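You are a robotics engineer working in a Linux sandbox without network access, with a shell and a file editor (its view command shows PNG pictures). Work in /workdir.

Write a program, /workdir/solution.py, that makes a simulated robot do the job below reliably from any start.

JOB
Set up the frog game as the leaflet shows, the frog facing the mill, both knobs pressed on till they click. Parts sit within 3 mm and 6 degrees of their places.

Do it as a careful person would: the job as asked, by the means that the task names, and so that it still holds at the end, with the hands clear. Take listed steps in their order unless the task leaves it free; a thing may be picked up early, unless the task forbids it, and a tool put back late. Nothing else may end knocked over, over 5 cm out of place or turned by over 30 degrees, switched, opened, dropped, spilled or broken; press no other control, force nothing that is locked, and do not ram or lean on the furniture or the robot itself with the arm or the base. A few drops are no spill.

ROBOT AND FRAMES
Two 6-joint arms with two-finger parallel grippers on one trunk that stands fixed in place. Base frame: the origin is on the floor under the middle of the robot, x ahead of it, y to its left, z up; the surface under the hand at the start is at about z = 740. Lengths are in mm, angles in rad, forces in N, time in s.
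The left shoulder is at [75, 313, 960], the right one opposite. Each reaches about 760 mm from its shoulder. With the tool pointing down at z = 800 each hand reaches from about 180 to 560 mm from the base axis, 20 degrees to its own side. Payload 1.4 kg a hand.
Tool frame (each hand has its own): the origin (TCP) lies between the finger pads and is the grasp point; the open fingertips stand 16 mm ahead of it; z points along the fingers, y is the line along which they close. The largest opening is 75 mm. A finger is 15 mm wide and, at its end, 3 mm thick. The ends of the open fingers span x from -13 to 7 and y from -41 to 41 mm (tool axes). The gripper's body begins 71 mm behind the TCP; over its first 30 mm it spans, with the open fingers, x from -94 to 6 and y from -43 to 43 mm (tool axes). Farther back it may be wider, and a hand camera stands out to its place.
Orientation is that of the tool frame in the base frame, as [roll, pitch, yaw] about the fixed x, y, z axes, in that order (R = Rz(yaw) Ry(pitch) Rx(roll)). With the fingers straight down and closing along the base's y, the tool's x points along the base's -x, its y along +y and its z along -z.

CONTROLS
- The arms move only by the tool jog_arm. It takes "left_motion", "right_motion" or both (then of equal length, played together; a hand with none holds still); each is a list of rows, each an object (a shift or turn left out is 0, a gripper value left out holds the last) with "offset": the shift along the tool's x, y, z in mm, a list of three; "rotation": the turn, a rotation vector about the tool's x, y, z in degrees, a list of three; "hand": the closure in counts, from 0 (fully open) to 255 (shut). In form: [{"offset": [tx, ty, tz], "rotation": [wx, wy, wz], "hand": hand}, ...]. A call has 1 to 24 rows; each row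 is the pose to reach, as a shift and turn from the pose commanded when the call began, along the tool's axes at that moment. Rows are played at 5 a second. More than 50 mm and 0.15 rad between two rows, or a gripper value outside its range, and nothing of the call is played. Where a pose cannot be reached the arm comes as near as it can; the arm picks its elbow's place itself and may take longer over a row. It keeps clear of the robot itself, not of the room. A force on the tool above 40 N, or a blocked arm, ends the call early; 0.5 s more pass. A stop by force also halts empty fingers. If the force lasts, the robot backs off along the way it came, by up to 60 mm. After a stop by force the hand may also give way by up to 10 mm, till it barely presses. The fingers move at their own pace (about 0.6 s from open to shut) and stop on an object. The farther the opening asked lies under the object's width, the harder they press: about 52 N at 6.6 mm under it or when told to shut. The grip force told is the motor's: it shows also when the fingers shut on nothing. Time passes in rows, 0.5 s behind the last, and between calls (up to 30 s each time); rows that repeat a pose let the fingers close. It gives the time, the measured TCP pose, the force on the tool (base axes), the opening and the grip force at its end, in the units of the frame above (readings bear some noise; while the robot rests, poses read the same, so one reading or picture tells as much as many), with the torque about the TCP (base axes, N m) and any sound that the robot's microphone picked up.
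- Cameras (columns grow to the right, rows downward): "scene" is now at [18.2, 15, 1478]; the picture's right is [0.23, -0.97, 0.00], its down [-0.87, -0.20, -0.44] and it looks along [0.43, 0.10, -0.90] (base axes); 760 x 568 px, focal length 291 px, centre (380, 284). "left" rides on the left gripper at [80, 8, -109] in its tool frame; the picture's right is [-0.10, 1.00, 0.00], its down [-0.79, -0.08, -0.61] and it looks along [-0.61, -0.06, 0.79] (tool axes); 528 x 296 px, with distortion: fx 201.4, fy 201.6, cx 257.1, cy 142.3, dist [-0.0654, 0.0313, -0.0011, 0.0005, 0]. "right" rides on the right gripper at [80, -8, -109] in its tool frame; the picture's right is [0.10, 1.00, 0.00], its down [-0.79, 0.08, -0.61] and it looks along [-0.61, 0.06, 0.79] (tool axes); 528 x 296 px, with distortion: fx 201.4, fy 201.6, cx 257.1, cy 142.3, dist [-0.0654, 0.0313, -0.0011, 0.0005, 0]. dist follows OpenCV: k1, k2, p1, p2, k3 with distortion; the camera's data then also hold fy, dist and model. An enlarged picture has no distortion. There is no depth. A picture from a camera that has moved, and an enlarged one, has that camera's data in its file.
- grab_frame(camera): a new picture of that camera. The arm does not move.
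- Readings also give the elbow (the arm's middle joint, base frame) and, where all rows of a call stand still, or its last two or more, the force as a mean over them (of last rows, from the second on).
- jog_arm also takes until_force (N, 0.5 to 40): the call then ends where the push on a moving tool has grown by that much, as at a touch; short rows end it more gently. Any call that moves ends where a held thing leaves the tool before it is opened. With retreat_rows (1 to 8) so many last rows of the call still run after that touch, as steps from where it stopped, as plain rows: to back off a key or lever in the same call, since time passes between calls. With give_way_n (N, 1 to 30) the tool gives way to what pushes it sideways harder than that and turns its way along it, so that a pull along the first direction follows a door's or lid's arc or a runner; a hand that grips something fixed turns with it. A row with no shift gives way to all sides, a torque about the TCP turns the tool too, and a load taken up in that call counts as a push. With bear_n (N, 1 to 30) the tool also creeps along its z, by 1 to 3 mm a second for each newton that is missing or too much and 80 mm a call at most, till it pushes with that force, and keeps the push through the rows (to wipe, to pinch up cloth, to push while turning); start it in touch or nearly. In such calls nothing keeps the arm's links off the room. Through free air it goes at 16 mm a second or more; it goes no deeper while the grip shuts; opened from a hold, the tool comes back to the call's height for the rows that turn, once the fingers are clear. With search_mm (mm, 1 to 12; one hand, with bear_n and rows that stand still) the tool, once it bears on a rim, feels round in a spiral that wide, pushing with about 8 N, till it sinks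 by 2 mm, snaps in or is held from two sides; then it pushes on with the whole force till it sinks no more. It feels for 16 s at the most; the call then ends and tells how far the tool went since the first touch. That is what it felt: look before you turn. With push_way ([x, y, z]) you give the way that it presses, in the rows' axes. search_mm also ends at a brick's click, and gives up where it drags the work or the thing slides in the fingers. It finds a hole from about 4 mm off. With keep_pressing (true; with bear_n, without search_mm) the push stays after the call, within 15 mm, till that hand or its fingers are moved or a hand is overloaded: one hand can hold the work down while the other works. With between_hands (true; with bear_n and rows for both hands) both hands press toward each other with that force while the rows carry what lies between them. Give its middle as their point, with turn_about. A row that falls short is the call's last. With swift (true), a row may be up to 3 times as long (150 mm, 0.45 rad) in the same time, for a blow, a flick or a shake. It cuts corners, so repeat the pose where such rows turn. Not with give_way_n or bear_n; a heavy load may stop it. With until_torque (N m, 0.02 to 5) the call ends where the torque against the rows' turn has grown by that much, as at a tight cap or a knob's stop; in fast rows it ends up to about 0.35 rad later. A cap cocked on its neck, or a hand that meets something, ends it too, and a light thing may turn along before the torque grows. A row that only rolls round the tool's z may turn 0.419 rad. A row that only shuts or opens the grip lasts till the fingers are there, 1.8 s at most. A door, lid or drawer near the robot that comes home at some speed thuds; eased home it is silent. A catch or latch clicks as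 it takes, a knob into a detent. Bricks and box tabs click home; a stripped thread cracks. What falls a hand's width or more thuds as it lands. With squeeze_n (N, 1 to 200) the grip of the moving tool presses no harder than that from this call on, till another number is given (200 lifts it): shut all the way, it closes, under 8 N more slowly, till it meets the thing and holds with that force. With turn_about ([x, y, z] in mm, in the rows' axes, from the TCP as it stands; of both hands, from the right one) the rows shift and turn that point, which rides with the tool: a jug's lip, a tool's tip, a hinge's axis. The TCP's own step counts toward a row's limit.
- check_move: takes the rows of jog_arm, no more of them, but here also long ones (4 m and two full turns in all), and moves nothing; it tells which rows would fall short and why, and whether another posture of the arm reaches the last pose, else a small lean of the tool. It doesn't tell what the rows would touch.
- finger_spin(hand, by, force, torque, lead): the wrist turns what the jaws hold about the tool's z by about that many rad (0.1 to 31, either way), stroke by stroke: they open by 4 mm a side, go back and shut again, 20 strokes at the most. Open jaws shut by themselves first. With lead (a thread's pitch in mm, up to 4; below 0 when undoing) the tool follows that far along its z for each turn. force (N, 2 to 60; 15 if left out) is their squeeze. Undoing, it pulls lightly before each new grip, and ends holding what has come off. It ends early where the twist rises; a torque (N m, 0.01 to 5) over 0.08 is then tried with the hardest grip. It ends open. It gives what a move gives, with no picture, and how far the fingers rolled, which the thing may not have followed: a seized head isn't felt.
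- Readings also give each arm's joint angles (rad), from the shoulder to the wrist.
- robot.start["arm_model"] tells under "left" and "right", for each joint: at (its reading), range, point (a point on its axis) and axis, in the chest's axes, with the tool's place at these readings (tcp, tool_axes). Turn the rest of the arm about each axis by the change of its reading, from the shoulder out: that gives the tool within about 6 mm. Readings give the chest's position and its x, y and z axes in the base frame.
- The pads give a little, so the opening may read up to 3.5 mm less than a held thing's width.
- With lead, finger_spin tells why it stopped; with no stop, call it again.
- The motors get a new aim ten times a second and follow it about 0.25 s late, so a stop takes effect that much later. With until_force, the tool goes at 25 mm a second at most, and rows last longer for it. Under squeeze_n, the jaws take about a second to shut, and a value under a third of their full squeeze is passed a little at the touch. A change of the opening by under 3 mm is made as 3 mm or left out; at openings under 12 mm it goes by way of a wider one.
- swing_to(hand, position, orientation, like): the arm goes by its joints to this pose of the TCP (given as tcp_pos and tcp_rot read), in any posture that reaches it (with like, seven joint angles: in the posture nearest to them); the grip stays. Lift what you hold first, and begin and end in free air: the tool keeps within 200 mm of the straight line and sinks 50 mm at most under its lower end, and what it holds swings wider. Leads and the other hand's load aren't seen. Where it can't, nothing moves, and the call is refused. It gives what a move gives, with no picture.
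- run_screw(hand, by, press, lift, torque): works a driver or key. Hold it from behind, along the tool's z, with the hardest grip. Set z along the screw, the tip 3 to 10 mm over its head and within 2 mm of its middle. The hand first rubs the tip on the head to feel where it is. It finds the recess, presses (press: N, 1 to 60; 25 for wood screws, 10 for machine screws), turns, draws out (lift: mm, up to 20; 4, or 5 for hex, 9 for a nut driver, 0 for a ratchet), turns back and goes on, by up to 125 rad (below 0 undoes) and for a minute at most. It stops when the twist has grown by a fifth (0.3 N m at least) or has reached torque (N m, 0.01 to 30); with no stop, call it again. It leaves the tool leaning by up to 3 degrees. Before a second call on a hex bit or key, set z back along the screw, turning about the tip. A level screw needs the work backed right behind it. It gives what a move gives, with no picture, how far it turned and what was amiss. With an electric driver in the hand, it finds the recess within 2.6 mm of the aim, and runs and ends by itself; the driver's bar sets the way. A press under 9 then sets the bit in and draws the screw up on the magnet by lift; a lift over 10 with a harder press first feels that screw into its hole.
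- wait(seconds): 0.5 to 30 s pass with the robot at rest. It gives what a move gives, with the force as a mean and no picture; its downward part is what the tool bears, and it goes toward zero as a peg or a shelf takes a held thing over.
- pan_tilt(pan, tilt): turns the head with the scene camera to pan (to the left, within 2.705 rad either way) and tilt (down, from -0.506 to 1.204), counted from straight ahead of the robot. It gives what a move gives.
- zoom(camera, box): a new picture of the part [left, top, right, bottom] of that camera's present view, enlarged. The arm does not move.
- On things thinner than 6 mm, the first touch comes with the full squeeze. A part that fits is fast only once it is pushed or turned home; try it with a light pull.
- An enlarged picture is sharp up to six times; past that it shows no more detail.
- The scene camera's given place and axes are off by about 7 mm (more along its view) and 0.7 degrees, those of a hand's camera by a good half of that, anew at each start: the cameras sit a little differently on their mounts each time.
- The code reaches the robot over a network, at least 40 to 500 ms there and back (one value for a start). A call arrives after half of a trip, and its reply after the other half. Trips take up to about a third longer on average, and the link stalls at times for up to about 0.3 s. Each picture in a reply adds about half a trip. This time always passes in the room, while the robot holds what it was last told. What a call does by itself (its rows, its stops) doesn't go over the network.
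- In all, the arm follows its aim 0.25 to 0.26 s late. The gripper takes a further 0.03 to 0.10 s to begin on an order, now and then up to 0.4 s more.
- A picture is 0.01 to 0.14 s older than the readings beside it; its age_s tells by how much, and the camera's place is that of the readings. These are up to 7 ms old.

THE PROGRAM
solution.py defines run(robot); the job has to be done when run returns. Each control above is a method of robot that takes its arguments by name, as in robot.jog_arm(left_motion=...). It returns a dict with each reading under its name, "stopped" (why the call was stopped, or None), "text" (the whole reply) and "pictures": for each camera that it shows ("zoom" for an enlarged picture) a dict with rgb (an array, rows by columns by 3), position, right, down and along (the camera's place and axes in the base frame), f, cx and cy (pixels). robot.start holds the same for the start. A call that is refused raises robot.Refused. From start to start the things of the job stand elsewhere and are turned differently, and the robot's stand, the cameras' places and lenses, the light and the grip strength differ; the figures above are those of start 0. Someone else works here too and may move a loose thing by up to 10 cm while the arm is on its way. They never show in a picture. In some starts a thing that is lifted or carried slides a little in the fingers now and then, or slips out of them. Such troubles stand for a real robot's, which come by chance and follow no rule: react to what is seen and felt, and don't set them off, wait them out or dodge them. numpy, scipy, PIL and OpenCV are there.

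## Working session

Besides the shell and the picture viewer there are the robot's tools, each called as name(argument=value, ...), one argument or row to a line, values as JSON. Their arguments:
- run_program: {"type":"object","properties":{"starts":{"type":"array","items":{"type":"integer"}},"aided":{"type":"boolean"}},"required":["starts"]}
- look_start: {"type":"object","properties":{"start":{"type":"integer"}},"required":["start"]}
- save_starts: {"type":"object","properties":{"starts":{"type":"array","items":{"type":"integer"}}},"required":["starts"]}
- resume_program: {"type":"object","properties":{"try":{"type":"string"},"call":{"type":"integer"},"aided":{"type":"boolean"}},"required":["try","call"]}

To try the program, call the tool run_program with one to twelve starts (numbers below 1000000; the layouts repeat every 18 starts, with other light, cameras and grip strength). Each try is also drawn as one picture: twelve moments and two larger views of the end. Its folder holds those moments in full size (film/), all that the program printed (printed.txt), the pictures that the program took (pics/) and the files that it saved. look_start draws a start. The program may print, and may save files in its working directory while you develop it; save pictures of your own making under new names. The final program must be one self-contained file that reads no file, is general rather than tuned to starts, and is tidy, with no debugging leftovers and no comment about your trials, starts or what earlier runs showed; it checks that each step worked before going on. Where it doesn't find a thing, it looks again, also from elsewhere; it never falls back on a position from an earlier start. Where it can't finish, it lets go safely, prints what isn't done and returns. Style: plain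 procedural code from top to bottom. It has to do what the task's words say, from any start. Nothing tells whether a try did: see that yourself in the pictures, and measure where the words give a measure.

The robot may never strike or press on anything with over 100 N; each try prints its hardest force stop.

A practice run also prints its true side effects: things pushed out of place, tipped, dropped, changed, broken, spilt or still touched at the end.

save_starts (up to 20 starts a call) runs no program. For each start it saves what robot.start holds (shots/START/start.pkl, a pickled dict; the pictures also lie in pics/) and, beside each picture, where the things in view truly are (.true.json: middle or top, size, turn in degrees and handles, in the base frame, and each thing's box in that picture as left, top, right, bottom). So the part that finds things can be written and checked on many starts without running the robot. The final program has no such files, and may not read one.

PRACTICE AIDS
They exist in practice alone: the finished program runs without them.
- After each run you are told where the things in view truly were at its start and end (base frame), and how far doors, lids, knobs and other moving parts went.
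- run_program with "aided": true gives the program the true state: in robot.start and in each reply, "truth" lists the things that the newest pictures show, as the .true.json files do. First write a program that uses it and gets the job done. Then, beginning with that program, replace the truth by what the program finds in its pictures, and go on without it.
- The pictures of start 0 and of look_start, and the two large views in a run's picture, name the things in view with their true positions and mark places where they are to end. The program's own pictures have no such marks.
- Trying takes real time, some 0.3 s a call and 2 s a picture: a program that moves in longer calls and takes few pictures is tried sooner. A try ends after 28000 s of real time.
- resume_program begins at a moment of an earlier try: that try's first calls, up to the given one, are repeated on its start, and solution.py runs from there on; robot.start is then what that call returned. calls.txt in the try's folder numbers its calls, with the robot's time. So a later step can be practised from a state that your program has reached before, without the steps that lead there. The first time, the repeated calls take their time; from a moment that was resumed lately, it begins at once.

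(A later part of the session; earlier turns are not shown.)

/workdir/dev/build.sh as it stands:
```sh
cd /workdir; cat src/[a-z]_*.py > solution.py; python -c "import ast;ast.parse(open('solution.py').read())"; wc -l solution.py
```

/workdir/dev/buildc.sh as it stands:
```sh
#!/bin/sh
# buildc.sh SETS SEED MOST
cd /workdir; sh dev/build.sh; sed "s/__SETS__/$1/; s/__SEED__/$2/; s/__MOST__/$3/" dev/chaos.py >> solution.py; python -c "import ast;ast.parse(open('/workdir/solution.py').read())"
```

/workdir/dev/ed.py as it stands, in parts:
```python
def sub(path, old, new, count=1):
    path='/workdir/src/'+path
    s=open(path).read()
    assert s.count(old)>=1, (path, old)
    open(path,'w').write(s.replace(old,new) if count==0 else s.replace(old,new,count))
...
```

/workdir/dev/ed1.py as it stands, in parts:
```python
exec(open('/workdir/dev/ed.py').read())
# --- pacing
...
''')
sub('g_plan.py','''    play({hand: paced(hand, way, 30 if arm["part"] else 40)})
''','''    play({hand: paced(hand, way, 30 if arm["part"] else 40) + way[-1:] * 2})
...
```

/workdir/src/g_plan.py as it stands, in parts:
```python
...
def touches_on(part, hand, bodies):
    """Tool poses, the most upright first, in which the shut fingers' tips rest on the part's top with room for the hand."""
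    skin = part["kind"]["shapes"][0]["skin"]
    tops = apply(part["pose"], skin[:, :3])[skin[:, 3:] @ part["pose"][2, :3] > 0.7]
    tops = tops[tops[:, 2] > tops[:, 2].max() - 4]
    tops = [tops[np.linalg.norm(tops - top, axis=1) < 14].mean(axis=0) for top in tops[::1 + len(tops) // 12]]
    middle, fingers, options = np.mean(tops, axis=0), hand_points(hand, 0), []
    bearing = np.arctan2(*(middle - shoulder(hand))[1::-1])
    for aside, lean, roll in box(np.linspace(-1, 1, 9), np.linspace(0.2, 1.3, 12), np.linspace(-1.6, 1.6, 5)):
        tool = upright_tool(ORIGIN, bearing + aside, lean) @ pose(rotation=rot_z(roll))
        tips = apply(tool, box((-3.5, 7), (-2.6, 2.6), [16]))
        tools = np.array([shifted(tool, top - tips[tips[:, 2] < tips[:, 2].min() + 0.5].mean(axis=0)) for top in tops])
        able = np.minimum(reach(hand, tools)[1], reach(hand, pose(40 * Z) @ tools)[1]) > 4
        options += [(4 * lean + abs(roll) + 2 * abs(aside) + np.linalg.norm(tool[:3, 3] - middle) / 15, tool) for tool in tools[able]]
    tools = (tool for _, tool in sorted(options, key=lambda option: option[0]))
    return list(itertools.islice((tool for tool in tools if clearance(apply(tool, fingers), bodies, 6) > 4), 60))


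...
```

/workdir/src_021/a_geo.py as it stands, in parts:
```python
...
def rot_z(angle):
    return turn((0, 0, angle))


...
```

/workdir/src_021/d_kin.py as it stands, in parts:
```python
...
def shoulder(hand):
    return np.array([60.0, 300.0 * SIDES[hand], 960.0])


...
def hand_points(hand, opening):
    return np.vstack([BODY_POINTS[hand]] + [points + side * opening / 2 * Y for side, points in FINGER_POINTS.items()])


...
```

View /workdir/dev/m.png

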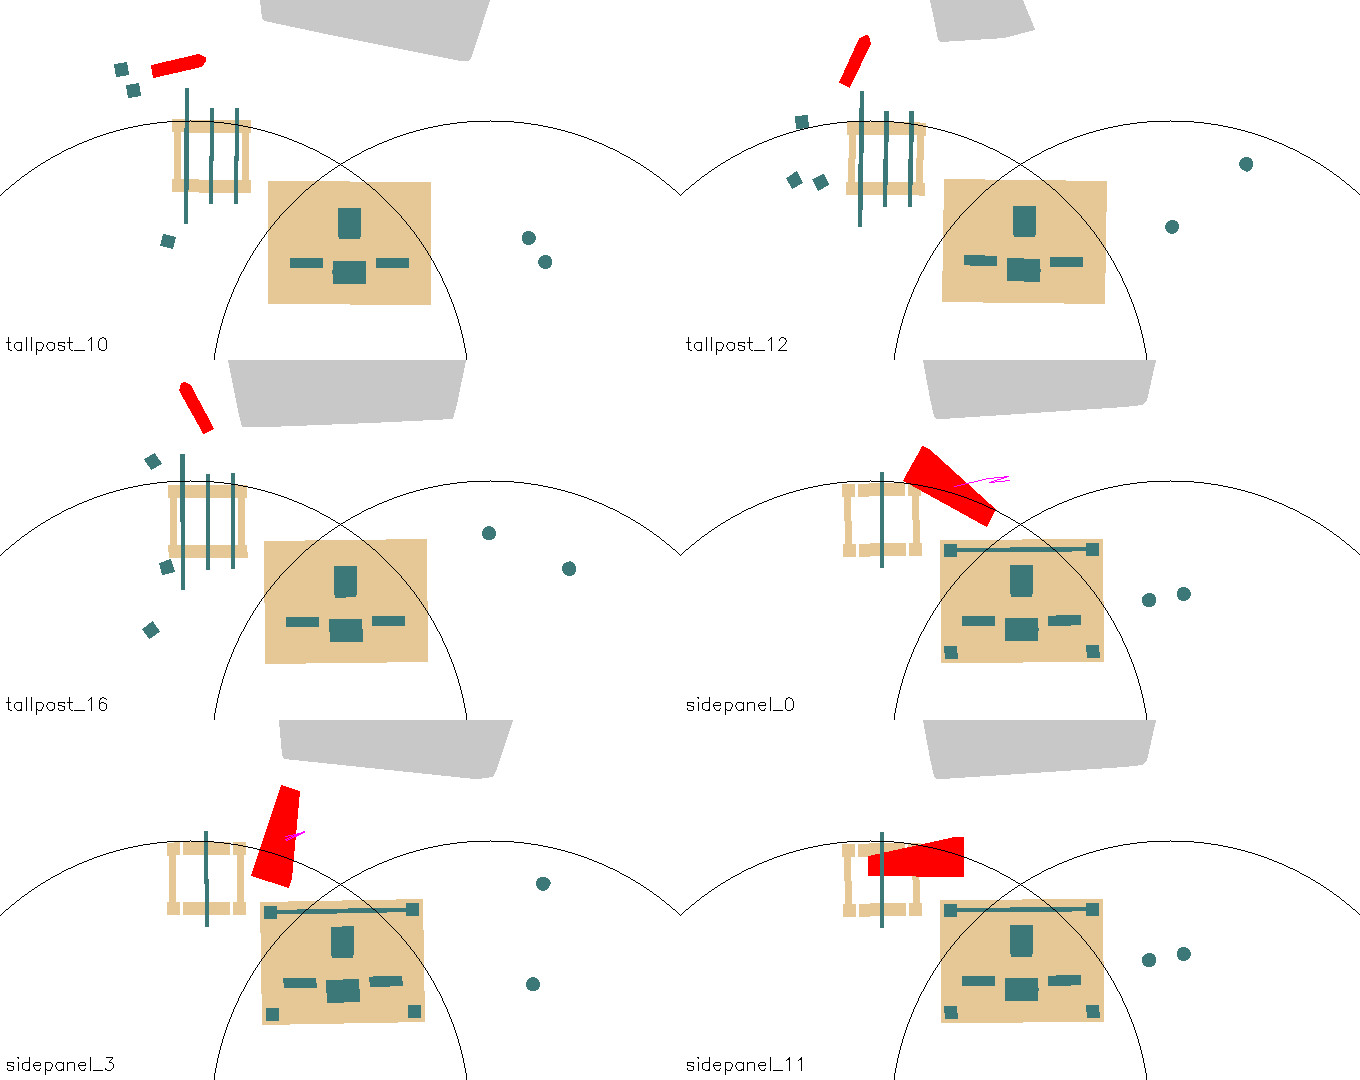

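```bash
cd /workdir; grep -h -A3 "DRAW" runs/021_start*/log.txt runs/020_start*/log.txt | grep "DRAW\|pressed\|drawn" | cut -c1-150 | head -40; grep -n "DRAW\|pressed\|drawn\|confirm.*bridge\|come_to bridge" runs/021_start7/log.txt | cut -c1-170 | head -24
```

```text
127 DRAW frog [ 656.2 -220.   778.6] [-36.9 -15.4   0. ] [ 6.4  0.9 -7.6]
318 DRAW back panel [512.6 244.6 802.5] [-70.2 132.5   0. ] [ 3.  -0.  -9.6]
346 DRAW back panel [511.  248.5 800.1] [-71.3 132.    0. ] [ 3.   0.  -9.6]
375 DRAW back panel [492.1 274.  766.1] [-80.4 126.6   0. ] [ 2.9  0.3 -9.6]
402 DRAW back panel [494.5 276.3 766.5] [-80.6 126.5   0. ] [ 2.9  0.3 -9.6]
422 DRAW back panel [494.6 276.4 766.4] [-80.7 126.5   0. ] [ 2.9  0.3 -9.6]
483 DRAW side panel [570.7 209.2 762.5] [69.5 -8.4  0. ] [ 7.1 -0.6 -7. ]
511 DRAW side panel [571.1 208.2 763.1] [69.5 -8.6  0. ] [ 7.1 -0.6 -7. ]
538 DRAW side panel [545.1 167.9 821.2] [-77.9 128.2   0. ] [ 1.8 -0.7 -9.8]
557 DRAW side panel [573.1 209.  761.1] [  58.8 -138.     0. ] [ 7.8 -0.6 -6.2]
586 DRAW side panel [576.2 209.1 762.6] [  21.4 -148.5    0. ] [ 7.2 -0.6 -7. ]
891 DRAW side panel [594.9 200.6 772.4] [ 55.9 -94.7   0. ] [ 2.9 -0.6 -9.6]
935 DRAW side panel [517.9 329.2 786.8] [-150.     0.2    0. ] [ 4.8  0.3 -8.8]
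148 DRAW frog [ 633.8 -126.6  778.2] [-59.9 -36.2   0. ] [ 5.4  1.6 -8.3]
562 DRAW knob [ 780.2 -471.4  750.9] [-109.8  102.2    0. ] [ 8.2 -1.9 -5.4]
589 DRAW knob [ 757.7 -438.2  767.7] [-107.8   22.1    0. ] [ 7.7 -1.6 -6.2]
605 DRAW knob [ 757.4 -438.2  768. ] [-107.8   22.     0. ] [ 7.7 -1.6 -6.2]
621 DRAW knob [ 757.  -437.9  768.2] [-149.7   -9.     0. ] [ 7.7 -1.6 -6.2]
334 DRAW tall post [710.9 350.4 752.4] [-137.6   59.7    0. ] [ 8.4  1.  -5.4]
565 DRAW side panel [528.1 143.5 747.9] [38.8 -9.9  0. ] [ 3.8 -0.8 -9.2]
594 DRAW side panel [530.8 141.8 748.8] [38.7 -9.9  0. ] [ 2.9 -0.6 -9.6]
620 DRAW side panel [554.7 136.4 750. ] [ 61.1 -34.2   0. ] [ 4.7 -1.1 -8.8]
643 DRAW side panel [521.1 268.2 764.9] [-78.1  77.4   0. ] [ 2.  -0.  -9.8]
669 DRAW side panel [569.8 128.8 748.9] [ 49.9 -49.1   0. ] [ 6.3 -1.4 -7.6]
694 DRAW side panel [581.  184.4 771.1] [ 48.2 -50.8   0. ] [ 1.9 -0.5 -9.8]
718 DRAW side panel [577.9 123.5 759.3] [ 49.7 -49.3   0. ] [ 2.8 -0.8 -9.6]
746 DRAW side panel [498.9 316.9 768. ] [-13.2  37.8   0. ] [ 2.  -0.3 -9.8]
773 DRAW side panel [497.3 316.4 768.6] [-22.8  32.9   0. ] [ 2.  -0.3 -9.8]
799 DRAW side panel [494.4 314.6 767.5] [-36.4  16.7   0. ] [ 2.  -0.2 -9.8]
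359 DRAW tall post [741.1 358.2 751.9] [-136.4   62.4    0. ] [ 6.4 -1.  -7.6]
208 DRAW frog [600.8 -44.5 777.9] [-23.4 -32.4   0. ] [ 5.2  2.2 -8.3]
470 DRAW bridge [ 736.3 -370.5  748.7] [-140.7   52.1    0. ] [ 6.4 -0.6 -7.6]
494 DRAW bridge [ 731.5 -367.6  748.6] [-109.6    9.8    0. ] [ 5.6 -0.5 -8.3]
521 DRAW bridge [ 731.2 -367.7  748.2] [-103.2   38.     0. ] [ 5.6 -0.5 -8.3]
546 DRAW bridge [ 721.6 -363.7  748.1] [-123.    85.9    0. ] [ 5.6 -0.5 -8.3]
570 DRAW bridge [ 721.  -354.1  748.2] [-108.1  -20.4    0. ] [ 5.6 -0.4 -8.3]
133 DRAW frog [ 616.8 -110.1  779. ] [-25.6 -30.7   0. ] [ 5.3  2.  -8.3]
147 DRAW frog [ 597.4 -166.6  778.3] [-0.6 40.   0. ] [ 4.6  1.4 -8.8]
332 DRAW back panel [517.2 160.7 740.5] [39. -9.  0.] [ 2.  -0.3 -9.8]
370 DRAW back panel [520.7 157.8 740.4] [ 68.2 -15.9   0. ] [ 4.7 -0.8 -8.8]
12:17 confirm scene 1 bridge 0.83 [ 589.8 -404.2  740. ] up [ 0. -0. 10.] rivals ((bridg [-0.  0. 10.] 0.83 -0.00) (bridg [-0. -0. 10.] 0.42 -0.45)) [ 9.8 -5.2 -0. ]
13:18 confirm scene 1 bridge 0.78 [ 746.2 -361.9  740. ] up [ 0. -0. 10.] rivals ((bridg [ 0. -0. 10.] 0.78 -0.00) (bridg [-0.  0. 10.] 0.78 -0.00)) [10.2 -5.8  0. ]
224:290 fit come_to bridge 0.69 0 ((r 0.69 150)) [-0.6 -4.   0.1 -0.  -0.2  0.3] [-2.1 -6.2  0.1]
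226:294 fit come_to bridge 0.67 0 ((r 0.67 150)) [ 1.6  2.5  0.9  0.1 -0.2  0.6] [-0.6 -3.8  1.1]
237:310 confirm scene 1 bridge 0.33 [ 539.1 -304.4  740.1] up [-0.  0. 10.] rivals ((bridg [ 0.  0. 10.] 0.32 -0.01) (bridg [ 0. -0. 10.] 0.28 -0.10)) [-4.2  7.6 18.1]
238:311 confirm scene 1 bridge 0.81 [ 568.  -310.6  748.5] up [10.  -0.1  0.1] rivals ((bridg [10.  -0.1  0.1] 0.81 -0.00) (bridg [10.  -0.1  0.2] 0.81 -0.00)) [-2.1 -1.2
243:316 confirm right 2 bridge 0.84 [ 567.9 -310.5  748.3] up [10.  -0.1  0.1] rivals () [-2.2 -1.2 -0.4]
246:321 fit come_to bridge 0.68 0 ((r 0.68 150)) [ 0.3 -2.9 -0.  -0.   0.3 -0.4] [-1.9 -3.9 -0.3]
248:323 fit come_to bridge 0.71 0 ((r 0.71 150)) [-0.1  1.3  0.1  0.1  0.3  0.3] [-2.  -2.8 -0. ]
264:346 fit come_to bridge 0.69 0 ((r 0.69 150)) [-2.  -3.   0.  -0.1  0.1 -0.3] [-5.4 -3.5  0.1]
266:349 fit come_to bridge 0.75 0 ((r 0.75 150)) [ 0.4 -0.4  0.1 -0.4  0.2  0.2] [-4.9 -3.9  0.4]
282:372 fit come_to bridge 0.87 0 ((r 0.87 120)) [-0.1 -0.7  0.   0.  -0.   0.3] [-2.6 -1.6  0. ]
284:374 fit come_to bridge 0.90 0 ((r 0.90 116)) [-0.6 -0.  -0.7  0.   0.1  0.1] [-3.1 -1.6 -0.6]
337:439 fit come_to bridge 0.77 0 ((r 0.77 150)) [-0.9 -5.   1.   0.3  0.4 -0.3] [-1.8 -7.9  1.1]
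339:441 fit come_to bridge 0.72 0 ((r 0.72 150)) [-0.5  2.9 -0.3  0.1 -0.   0.4] [-2.4 -5.   0.8]
348:457 confirm scene 1 bridge 0.25 [ 680.9 -359.1  740. ] up [ 0.  0. 10.] rivals ((bridg [ 0.  0. 10.] 0.21 -0.02) (bridg [ 0.  0. 10.] 0.15 -0.11)) [-32.3  -0.2  18. ]
349:458 confirm scene 1 bridge 0.24 [ 681.1 -358.8  740. ] up [ 0.  0. 10.] rivals ((bridg [ 0.  0. 10.] 0.24 -0.05) (bridg [ 0.  0. 10.] 0.17 -0.05)) [-32.1   0.2  18. ]
350:459 confirm scene 1 bridge 0.82 [ 736.2 -370.4  748.5] up [10.  -0.   0.1] rivals ((bridg [10.  -0.   0.1] 0.81 -0.00) (bridg [10.  -0.   0.1] 0.81 -0.00)) [-2.2 -1.7
355:464 confirm right 2 bridge 0.86 [ 738.1 -371.5  749. ] up [10. -0. -0.] rivals () [-0.4 -2.8 -0.1]
361:470 DRAW bridge [ 736.3 -370.5  748.7] [-140.7   52.1    0. ] [ 6.4 -0.6 -7.6]
362:473 fit come_to bridge 0.75 0 ((r 0.75 150)) [ 0.2 -4.1  0.8  0.1  0.1 -0.1] [-1.9 -5.9  0.6]
364:475 fit come_to bridge 0.74 0 ((r 0.74 150)) [-0.5  2.2  0.1 -0.   0.   0.6] [-2.5 -3.9  0.7]
366:477 pressed [-4.2  0.5 -2.4]
367:478 drawn [-24.1   2.3 -17.7]
```

```bash
cd /workdir; cat > dev/ed2.py <<'E'
exec(open('/workdir/dev/ed.py').read())
sub('g_plan.py','''    tops = [tops[np.linalg.norm(tops - top, axis=1) < 14].mean(axis=0) for top in tops[::1 + len(tops) // 12]]
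    middle, fingers, options = np.mean(tops, axis=0), hand_points(hand, 0), []
    bearing = np.arctan2(*(middle - shoulder(hand))[1::-1])
''','''    bearing = np.arctan2(*(tops[0] - shoulder(hand))[1::-1])
    # A finger that slips off the far side still hooks the part, so the touch lies toward that side.
    tops = [tops[np.linalg.norm(tops - top, axis=1) < 14].mean(axis=0) + rot_z(bearing) @ (6 * X) for top in tops[::1 + len(tops) // 12]]
    middle, fingers, options = np.mean(tops, axis=0), hand_points(hand, 0), []
''')
E
python dev/ed2.py; sh dev/buildc.sh "[['frog']]" 2 5
```

```text
2649 solution.py
```

run_program(
  starts=[9,11,4],
)

```text
start 9: the program ran to its end; ended at 286 s after 207 calls; force stops 0; side effects: none; picture: runs/023_start9/film.png
truly, at the start (base frame, mm): tall post middle [608.0, 370.0, 794.0], turned -116.0 degrees; short post middle [461.0, 368.0, 769.0], turned -102.0 degrees; tall post middle [637.0, 435.0, 794.0], turned -95.0 degrees; short post middle [320.0, 318.0, 769.0], turned -101.0 degrees; back panel middle [540.0, 310.0, 792.0], turned 0.0 degrees; side panel middle [540.0, 260.0, 784.0], turned 0.0 degrees; side panel middle [540.0, 210.0, 784.0], turned 0.0 degrees; cast frog middle [660.0, -245.0, 773.0], turned -98.0 degrees; mill frame middle [550.0, -234.0, 763.0], turned -85.0 degrees; paddle wheel middle [346.0, -187.0, 753.0], turned -62.0 degrees; bridge middle [698.0, -344.0, 767.0], turned -134.0 degrees; bridge middle [543.0, -373.0, 767.0], turned -57.0 degrees; post knob middle [341.0, -335.0, 754.0], turned -100.0 degrees; post knob middle [468.0, -415.0, 754.0], turned -119.0 degrees
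truly, at the end (base frame, mm): tall post middle [608.0, 370.0, 794.0], turned -116.0 degrees; short post middle [461.0, 368.0, 769.0], turned -102.0 degrees; tall post middle [637.0, 435.0, 794.0], turned -95.0 degrees; short post middle [320.0, 318.0, 769.0], turned -101.0 degrees; back panel middle [540.0, 310.0, 792.0], turned 0.0 degrees; side panel middle [540.0, 260.0, 784.0], turned 0.0 degrees; side panel middle [540.0, 210.0, 784.0], turned 0.0 degrees; cast frog middle [594.0, -14.0, 798.0], turned -90.0 degrees; mill frame middle [548.0, -235.0, 763.0], turned -84.0 degrees; paddle wheel middle [386.0, -507.0, 753.0], turned -33.0 degrees; bridge middle [698.0, -344.0, 767.0], turned -134.0 degrees; bridge middle [543.0, -373.0, 767.0], turned -57.0 degrees; post knob middle [341.0, -335.0, 754.0], turned -100.0 degrees; post knob middle [468.0, -415.0, 754.0], turned -119.0 degrees
The frog game is set up.

start 11: the program ran to its end; ended at 470 s after 229 calls; force stops 0; side effects: none; picture: runs/023_start11/film.png
truly, at the start (base frame, mm): tall post middle [700.0, 276.0, 794.0], turned -66.0 degrees; short post middle [432.0, 348.0, 769.0], turned -73.0 degrees; tall post middle [643.0, 344.0, 794.0], turned -89.0 degrees; short post middle [443.0, 452.0, 769.0], turned -107.0 degrees; back panel middle [540.0, 310.0, 792.0], turned 0.0 degrees; side panel middle [540.0, 260.0, 784.0], turned 0.0 degrees; side panel middle [540.0, 210.0, 784.0], turned 0.0 degrees; cast frog middle [633.0, -252.0, 773.0], turned -64.0 degrees; mill frame middle [509.0, -269.0, 763.0], turned -126.0 degrees; paddle wheel middle [390.0, -158.0, 753.0], turned -76.0 degrees; bridge middle [750.0, -291.0, 767.0], turned -128.0 degrees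; bridge middle [575.0, -422.0, 767.0], turned -102.0 degrees; post knob middle [314.0, -262.0, 754.0], turned -96.0 degrees; post knob middle [516.0, -405.0, 754.0], turned -77.0 degrees; game board middle [550.0, -15.0, 757.0], turned -90.0 degrees
truly, at the end (base frame, mm): tall post middle [700.0, 276.0, 794.0], turned -66.0 degrees; short post middle [432.0, 348.0, 769.0], turned -73.0 degrees; tall post middle [643.0, 344.0, 794.0], turned -89.0 degrees; short post middle [443.0, 452.0, 769.0], turned -107.0 degrees; back panel middle [540.0, 310.0, 792.0], turned 0.0 degrees; side panel middle [540.0, 260.0, 784.0], turned 0.0 degrees; side panel middle [540.0, 210.0, 784.0], turned 0.0 degrees; cast frog middle [588.0, -17.0, 798.0], turned -90.0 degrees; mill frame middle [509.0, -269.0, 763.0], turned -126.0 degrees; paddle wheel middle [439.0, -238.0, 753.0], turned -167.0 degrees; bridge middle [750.0, -291.0, 767.0], turned -128.0 degrees; bridge middle [575.0, -422.0, 767.0], turned -102.0 degrees; post knob middle [314.0, -262.0, 754.0], turned -96.0 degrees; post knob middle [516.0, -405.0, 754.0], turned -77.0 degrees
The frog game is set up.

start 4: the program ran to its end; ended at 343 s after 218 calls; force stops 0; side effects: none; picture: runs/023_start4/film.png
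truly, at the start (base frame, mm): tall post middle [774.0, 344.0, 794.0], turned -83.0 degrees; short post middle [376.0, 341.0, 769.0], turned -102.0 degrees; tall post middle [566.0, 438.0, 794.0], turned -58.0 degrees; short post middle [516.0, 399.0, 769.0], turned -56.0 degrees; back panel middle [540.0, 310.0, 792.0], turned 0.0 degrees; side panel middle [540.0, 260.0, 784.0], turned 0.0 degrees; side panel middle [540.0, 210.0, 784.0], turned 0.0 degrees; cast frog middle [626.0, -287.0, 773.0], turned -48.0 degrees; mill frame middle [491.0, -252.0, 763.0], turned -70.0 degrees; paddle wheel middle [363.0, -272.0, 753.0], turned -94.0 degrees; bridge middle [702.0, -397.0, 767.0], turned -115.0 degrees; bridge middle [515.0, -339.0, 767.0], turned -61.0 degrees; post knob middle [522.0, -413.0, 754.0], turned -107.0 degrees; post knob middle [321.0, -390.0, 754.0], turned -63.0 degrees
truly, at the end (base frame, mm): tall post middle [774.0, 344.0, 794.0], turned -83.0 degrees; short post middle [376.0, 341.0, 769.0], turned -102.0 degrees; tall post middle [566.0, 438.0, 794.0], turned -58.0 degrees; short post middle [516.0, 399.0, 769.0], turned -56.0 degrees; back panel middle [540.0, 310.0, 792.0], turned 0.0 degrees; side panel middle [540.0, 260.0, 784.0], turned 0.0 degrees; side panel middle [540.0, 210.0, 784.0], turned 0.0 degrees; cast frog middle [594.0, -16.0, 798.0], turned -90.0 degrees; mill frame middle [491.0, -252.0, 763.0], turned -70.0 degrees; paddle wheel middle [363.0, -272.0, 753.0], turned -94.0 degrees; bridge middle [702.0, -397.0, 767.0], turned -115.0 degrees; bridge middle [515.0, -339.0, 767.0], turned -61.0 degrees; post knob middle [522.0, -413.0, 754.0], turned -107.0 degrees; post knob middle [321.0, -390.0, 754.0], turned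 -63.0 degrees
The frog game is set up.
```

```bash
cd /workdir; for s in 9 11 4; do echo == $s; awk '/CHAOS drop/{f=1} f' runs/023_start$s/log.txt | grep -v "settled\|follow\|CHECK\|dip\|slid\|sink\|sight\|corners\|slide\|rests\|TEXT" | cut -c1-170 | head -36; done
```

```text
== 9
125 CHAOS drop frog 3 [ 609.1 -171.9  788.1]
128 SETBACK CHAOS: the held thing left the tool 
134 newness 1.00
134 confirm scene 1 frog 0.79 [ 590.5 -194.1  740. ] up [ 0. -0. 10.] rivals ((frog [ 0. -0. 10.] 0.79 -0.00) (frog [-0. -0. 10.] 0.79 -0.00)) 
134 STEP frog at [44.  0.] 2
135 fit look_closer frog 0.80 0 ((s 0.80 150)) [ 0.  -0.1 -0.  -0.1 -0.  -0.1] 
135 PLAN frog right 2.93 True 39 [-11.2   0.   41.1] [ 3.4  0.  -9.4] (61 61) False
138 fit come_to frog 0.76 0 ((r 0.76 150)) [ 0.3 -1.4 -0.4  0.   0.  -0.1] 
140 fit come_to frog 0.72 0 ((r 0.72 150)) [-0.6  2.3 -0.2 -0.  -0.   0. ] 
142 grasp 37.80 39
145 fit measure_hold frog 0.81 0 ((r 0.75 150) (s 0.87 150)) [-0.5 -0.9  0.2 -0.1 -0.3 -0.9] 
145 hold [ 0.8 -0.4 -0.5  0.6 -0.2  0.8]
146 watch left 27 1.11 [-147.3  133.   114. ] [ 0.7 -8.  -6. ]
153 fit measure_hold frog 0.70 0 ((l 0.64 150) (r 0.76 150)) [-0.1 -0.3 -0.8  0.   0.4  0.1] 
153 hold [ 0.3 -0.2  0.8 -0.1  0.3 -0.1]
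157 fit measure_hold frog 0.72 0 ((r 0.76 150) (l 0.69 150)) [ 0.4 -0.1 -0.2 -0.1 -0.1  0. ] 
157 hold [-0.4 -0.1  0.3  0.1 -0.1 -0. ]
163 fit measure_hold frog 0.68 0 ((l 0.64 150) (r 0.73 150)) [ 0.3 -0.2  0.2 -0.1 -0.2 -0.4] 
163 hold [-0.4 -0.2 -0.1  0.2 -0.2  0.3]
171 fit look_closer frog 0.63 0 ((l 0.63 150) (s 0.64 150)) [-0.5 -0.   0.8  0.3  0.5 -0.5] 
171 DONE frog True True
174 STEP push 1
207 END () 285.40
== 11
129 CHAOS drop frog 8 [507.5 -81.8 815.4]
132 SETBACK CHAOS: the held thing left the tool 
138 newness 1.00
138 confirm scene 1 frog 0.87 [ 575.  -140.7  785.9] up [-6.3  3.1 -7.1] rivals ((frog [-7.   1.9 -6.9] 0.74 -0.16) (frog [-7.6  0.6 -6.5] 0.32 -0.60)) 
138 STEP frog at [44.  0.] 2
138 watch right 145 1.80 [  63.2 -108.6   60.7] [ 3.7  5.3 -7.6]
143 fit inspect frog 0.77 0 ((r 0.66 150) (s 0.88 150)) [ 6.7 -2.  -7.   0.4  0.9  0.1] 
143 newness 1.00
143 confirm right 2 frog 0.77 [ 581.7 -142.7  778.9] up [-6.2  3.  -7.3] rivals ((frog [-6.2  3.  -7.2] 0.73 -0.04) (frog [-6.2  3.  -7.3] 0.77 -0.06)) 
145 fit look_closer frog 0.76 0 ((r 0.63 150) (s 0.88 150)) [ 0.5  0.  -0.2  0.1  0.2  0. ] 
146 PLAN frog right 4.31 True 44 [-12.1   0.    1.5] [4.7 0.  8.8] (66) True
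149 fit come_to frog 0.87 0 ((r 0.87 150)) [ 0.4 -1.9  0.  -0.1 -0.1 -0.2] 
151 fit come_to frog 0.96 0 ((r 0.96 144)) [ 0.2 -0.1  0.2  0.   0.   0.1] 
153 grasp 43.60 44
156 fit measure_hold frog 0.76 0 ((s 0.90 79) (r 0.66 119)) [-1.8  1.7 -0.4 -0.3  0.2 -0.1] 
156 hold [ 2.5  0.3  0.1  0.3 -0.   0. ]
156 HANDOVER frog 4.31 [ 352.8  -80.5 1053.4] [6.3 7.8 0.1] [-1.  -9.6 -2.7] [-10.5   0.   41.7] 39
157 travel miss right [  1.1  -1.2 -13.6] [ 340.3  -77.3 1059.4]
160 fit measure_hold frog 0.58 0 ((s 0.54 150) (r 0.63 119)) [-0.6 -0.8  0.1  0.3  0.1 -0.2] 
160 hold [ 0.  -0.1 -1.   0.2  0.1  0.2]
163 fit come_to frog 0.80 0 ((l 0.80 150)) [ 3.6  0.9 -0.5  0.1 -0.   0.6] 
166 fit come_to frog 0.79 0 ((l 0.79 150)) [ 2.8  0.7 -0.3  0.1 -0.   0.7] 
168 grasp 38.30 39
173 fit measure_hold frog 0.68 0 ((l 0.79 150) (s 0.57 150)) [-0.7  0.  -0.1  0.4  0.2  0.7] 
173 hold [ 0.6  0.3  0.1 -0.1 -0.7 -0.5]
174 watch right 39 1.09 [-147.3 -133.   114. ] [ 0.7  8.  -6. ]
180 fit measure_hold frog 0.73 0 ((r 0.70 150) (l 0.76 150)) [-0.6 -0.   0.9 -0.1 -0.4 -0.1] 
180 hold [ 0.5 -0.1 -0.9  0.1 -0.4  0.1]
184 fit measure_hold frog 0.73 0 ((r 0.71 150) (l 0.76 150)) [ 0.1 -0.1  0.4 -0.2 -0.3 -0. ] 
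184 hold [-0.1 -0.1 -0.4  0.2 -0.3  0. ]
190 fit measure_hold frog 0.72 0 ((r 0.70 150) (l 0.74 150)) [ 0.8  0.5  0.2  0.4 -0.5  0.3] 
190 hold [-0.8  0.5 -0.1 -0.5 -0.5 -0.3]
198 fit look_closer frog 0.68 0 ((s 0.66 150) (r 0.69 150)) [ 0.4  0.2  1.   0.3 -0.1 -0.5] 
198 DONE frog True True
201 STEP push 1
229 END () 467.90
== 4
102 CHAOS drop frog 8 [508.5 -89.5 813.2]
105 SETBACK CHAOS: the held thing left the tool 
111 newness 1.00
111 confirm scene 1 frog 0.77 [ 592.9 -114.1  786. ] up [-6.3  3.  -7.1] rivals ((frog [-6.4  3.  -7.1] 0.76 -0.01) (frog [-6.3  3.  -7.1] 0.75 -0.01)) 
111 STEP frog at [44.  0.] 2
111 watch right 133 1.52 [  54.  -137.1   40.5] [ 4.6  6.6 -6. ]
115 fit inspect frog 0.67 1 ((r 0.66 150) (s 0.76 150)) [ 7.2 -1.9 -8.9  0.3  0.3  0.1] 
115 newness 1.00
115 confirm right 2 frog 0.67 [ 600.2 -116.   777.1] up [-6.3  3.  -7.2] rivals ((frog [-6.3  3.  -7.2] 0.67 -0.01) (frog [-6.3  3.  -7.2] 0.71 -0.02)) 
117 fit look_closer frog 0.70 0 ((s 0.76 150) (r 0.63 150)) [-0.1  0.1  0.1 -0.1 -0.1  0. ] 
118 PLAN frog right 6.05 True 44 [-16.5   0.   -4.2] [5.6 0.  8.3] (66) True
121 fit come_to frog 0.86 0 ((r 0.86 150)) [ 0.8 -3.7  0.5  0.1 -0.1 -0.4] 
127 fit come_to frog 0.88 0 ((r 0.88 150)) [-0.   2.2 -0.   0.1 -0.2  0.3] 
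130 grasp 43.70 44
133 fit measure_hold frog 0.88 0 ((r 0.92 130) (s 0.85 150)) [-1.7  1.1 -0.1  0.4  1.3  0.4] 
133 hold [ 1.7 -1.1 -0.4  0.9  1.  -0.2]
133 HANDOVER frog 3.31 [ 357.2  -75.7 1054.8] [6.3 7.8 0.1] [-0.2 -9.5 -3. ] [-10.5   0.   41.7] 39
135 travel miss right [  0.8  -1.1 -10.4] [ 340.3  -77.3 1059.4]
139 fit measure_hold frog 0.73 0 ((s 0.60 150) (r 0.88 129)) [-1.2 -0.  -0.1  0.4  0.   0.6] 
139 hold [-0.8  0.5 -0.7  0.  -0.7  0.3]
142 fit come_to frog 0.79 0 ((l 0.79 150)) [ 2.9  1.5 -1.5  0.   0.2  0.4] 
145 fit come_to frog 0.81 0 ((l 0.81 150)) [ 1.6  0.6 -1.2  0.   0.1  0.4] 
148 grasp 38.60 39
153 fit measure_hold frog 0.75 0 ((s 0.68 150) (l 0.82 150)) [ 0.6 -1.6 -1.3  0.4 -0.3  1.6] 
153 hold [-0.8  0.5  1.9  0.2 -1.7 -0.2]
154 watch right 37 1.07 [-147.3 -133.   114. ] [ 0.7  8.  -6. ]
160 fit measure_hold frog 0.70 0 ((l 0.76 150) (r 0.64 150)) [ 0.  -0.2  1.1 -0.2 -0.3  0. ] 
160 hold [-0.1 -0.3 -1.1  0.2 -0.2 -0. ]
168 fit measure_hold frog 0.72 0 ((l 0.78 150) (r 0.67 150)) [-0.  -0.  -0.7 -0.1  0.2 -0. ] 
168 hold [0.  0.  0.7 0.1 0.2 0. ]
174 fit measure_hold frog 0.70 0 ((r 0.64 150) (l 0.77 150)) [ 0.6 -0.2  0.8 -0.1 -0.5 -0.4] 
174 hold [-0.7 -0.1 -0.7  0.2 -0.5  0.4]
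182 fit look_closer frog 0.65 0 ((s 0.69 150) (r 0.61 150)) [-0.8 -0.2  0.8 -0.5  0.7 -0.1] 
182 DONE frog True True
185 STEP push 1
218 END () 342.30
```

```bash
cd /workdir; cp -r src src_023; sh dev/buildc.sh "[['frog','mill','wheel','bridge'],['tall post','short post','knob'],['.tall post','.short post','side panel'],['tall post','short post','knob']]" 3 8; cat dev/sum.py | head -40; cat dev/ev2.sh
```

```text
2649 solution.py
# sum.py RUNNO : per start, calls per step and the setbacks
import sys,glob,re
for d in sorted(glob.glob('/workdir/runs/%s_start*'%sys.argv[1]),key=lambda d:int(d.split('start')[1])):
    out=[];cur=None
    for l in open(d+'/log.txt'):
        w=l.split()
        if len(w)<2 or not w[0].isdigit():
            if 'Error' in l: out.append('!!'+l.strip()[:80])
            continue
        if w[1]=='STEP': cur=[''.join(x[0] for x in w[2:4] if x.isalpha() and x!='at').upper() if w[3] in('post','panel') else w[2][:2],int(w[0]),'']
        elif w[1]=='PLAN' and 'False' in w and cur: cur[2]+='~'
        elif w[1]=='DONE' and w[-2]=='False' and cur and '~' not in cur[2]: cur[2]+='?'
        elif w[1]=='lost': out.append('[lost %s@%s]'%(w[2],w[0]))
        elif w[1]=='SETBACK':
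            t=' '.join(w[2:]); t='DROP' if 'held thing left' in t else 'moved' if 'no longer' in t else re.sub(r'the |; the comm.*','',t)[:48]
            if cur: cur[2]+='[%s@%s]'%(t,w[0])
            else: out.append('[%s@%s]'%(t,w[0]))
        elif w[1]=='CHECKPOINT' and cur: out.append('%s%d%s'%(cur[0],int(w[0])-cur[1],cur[2])); cur=None
        elif w[1]=='END': out.append('END '+' '.join(w[2:]))
    print(d.split('start')[1]+':',*out)
# ev2.sh RUN name [lo hi]: compact events for one part name
grep -E "CHAOS drop $2|STEP $2|PLAN $2|SETBACK|DRAW|GIVEN|confirm [a-z]+ 2 $2|DONE $2|grasp|MISTAKEN|lost" /workdir/runs/$1/log.txt | awk -v a=${3:-0} -v b=${4:-9999} '$1>=a && $1<=b' | sed 's/  */ /g; s/\[ /[/g; s/ \]/]/g; s/\. / /g; s/rivals.*)) */ /; s/the arm stopped: stopped in//; s/; the commanded.*//; s/ at \[[^]]*\]//; s/(the readings.*//' | grep -v "SETBACK CHAOS" | awk '/STEP/{s=$NF; next} {print (s?"#"s" ":"") $0; s=""}' | cut -c1-130
```

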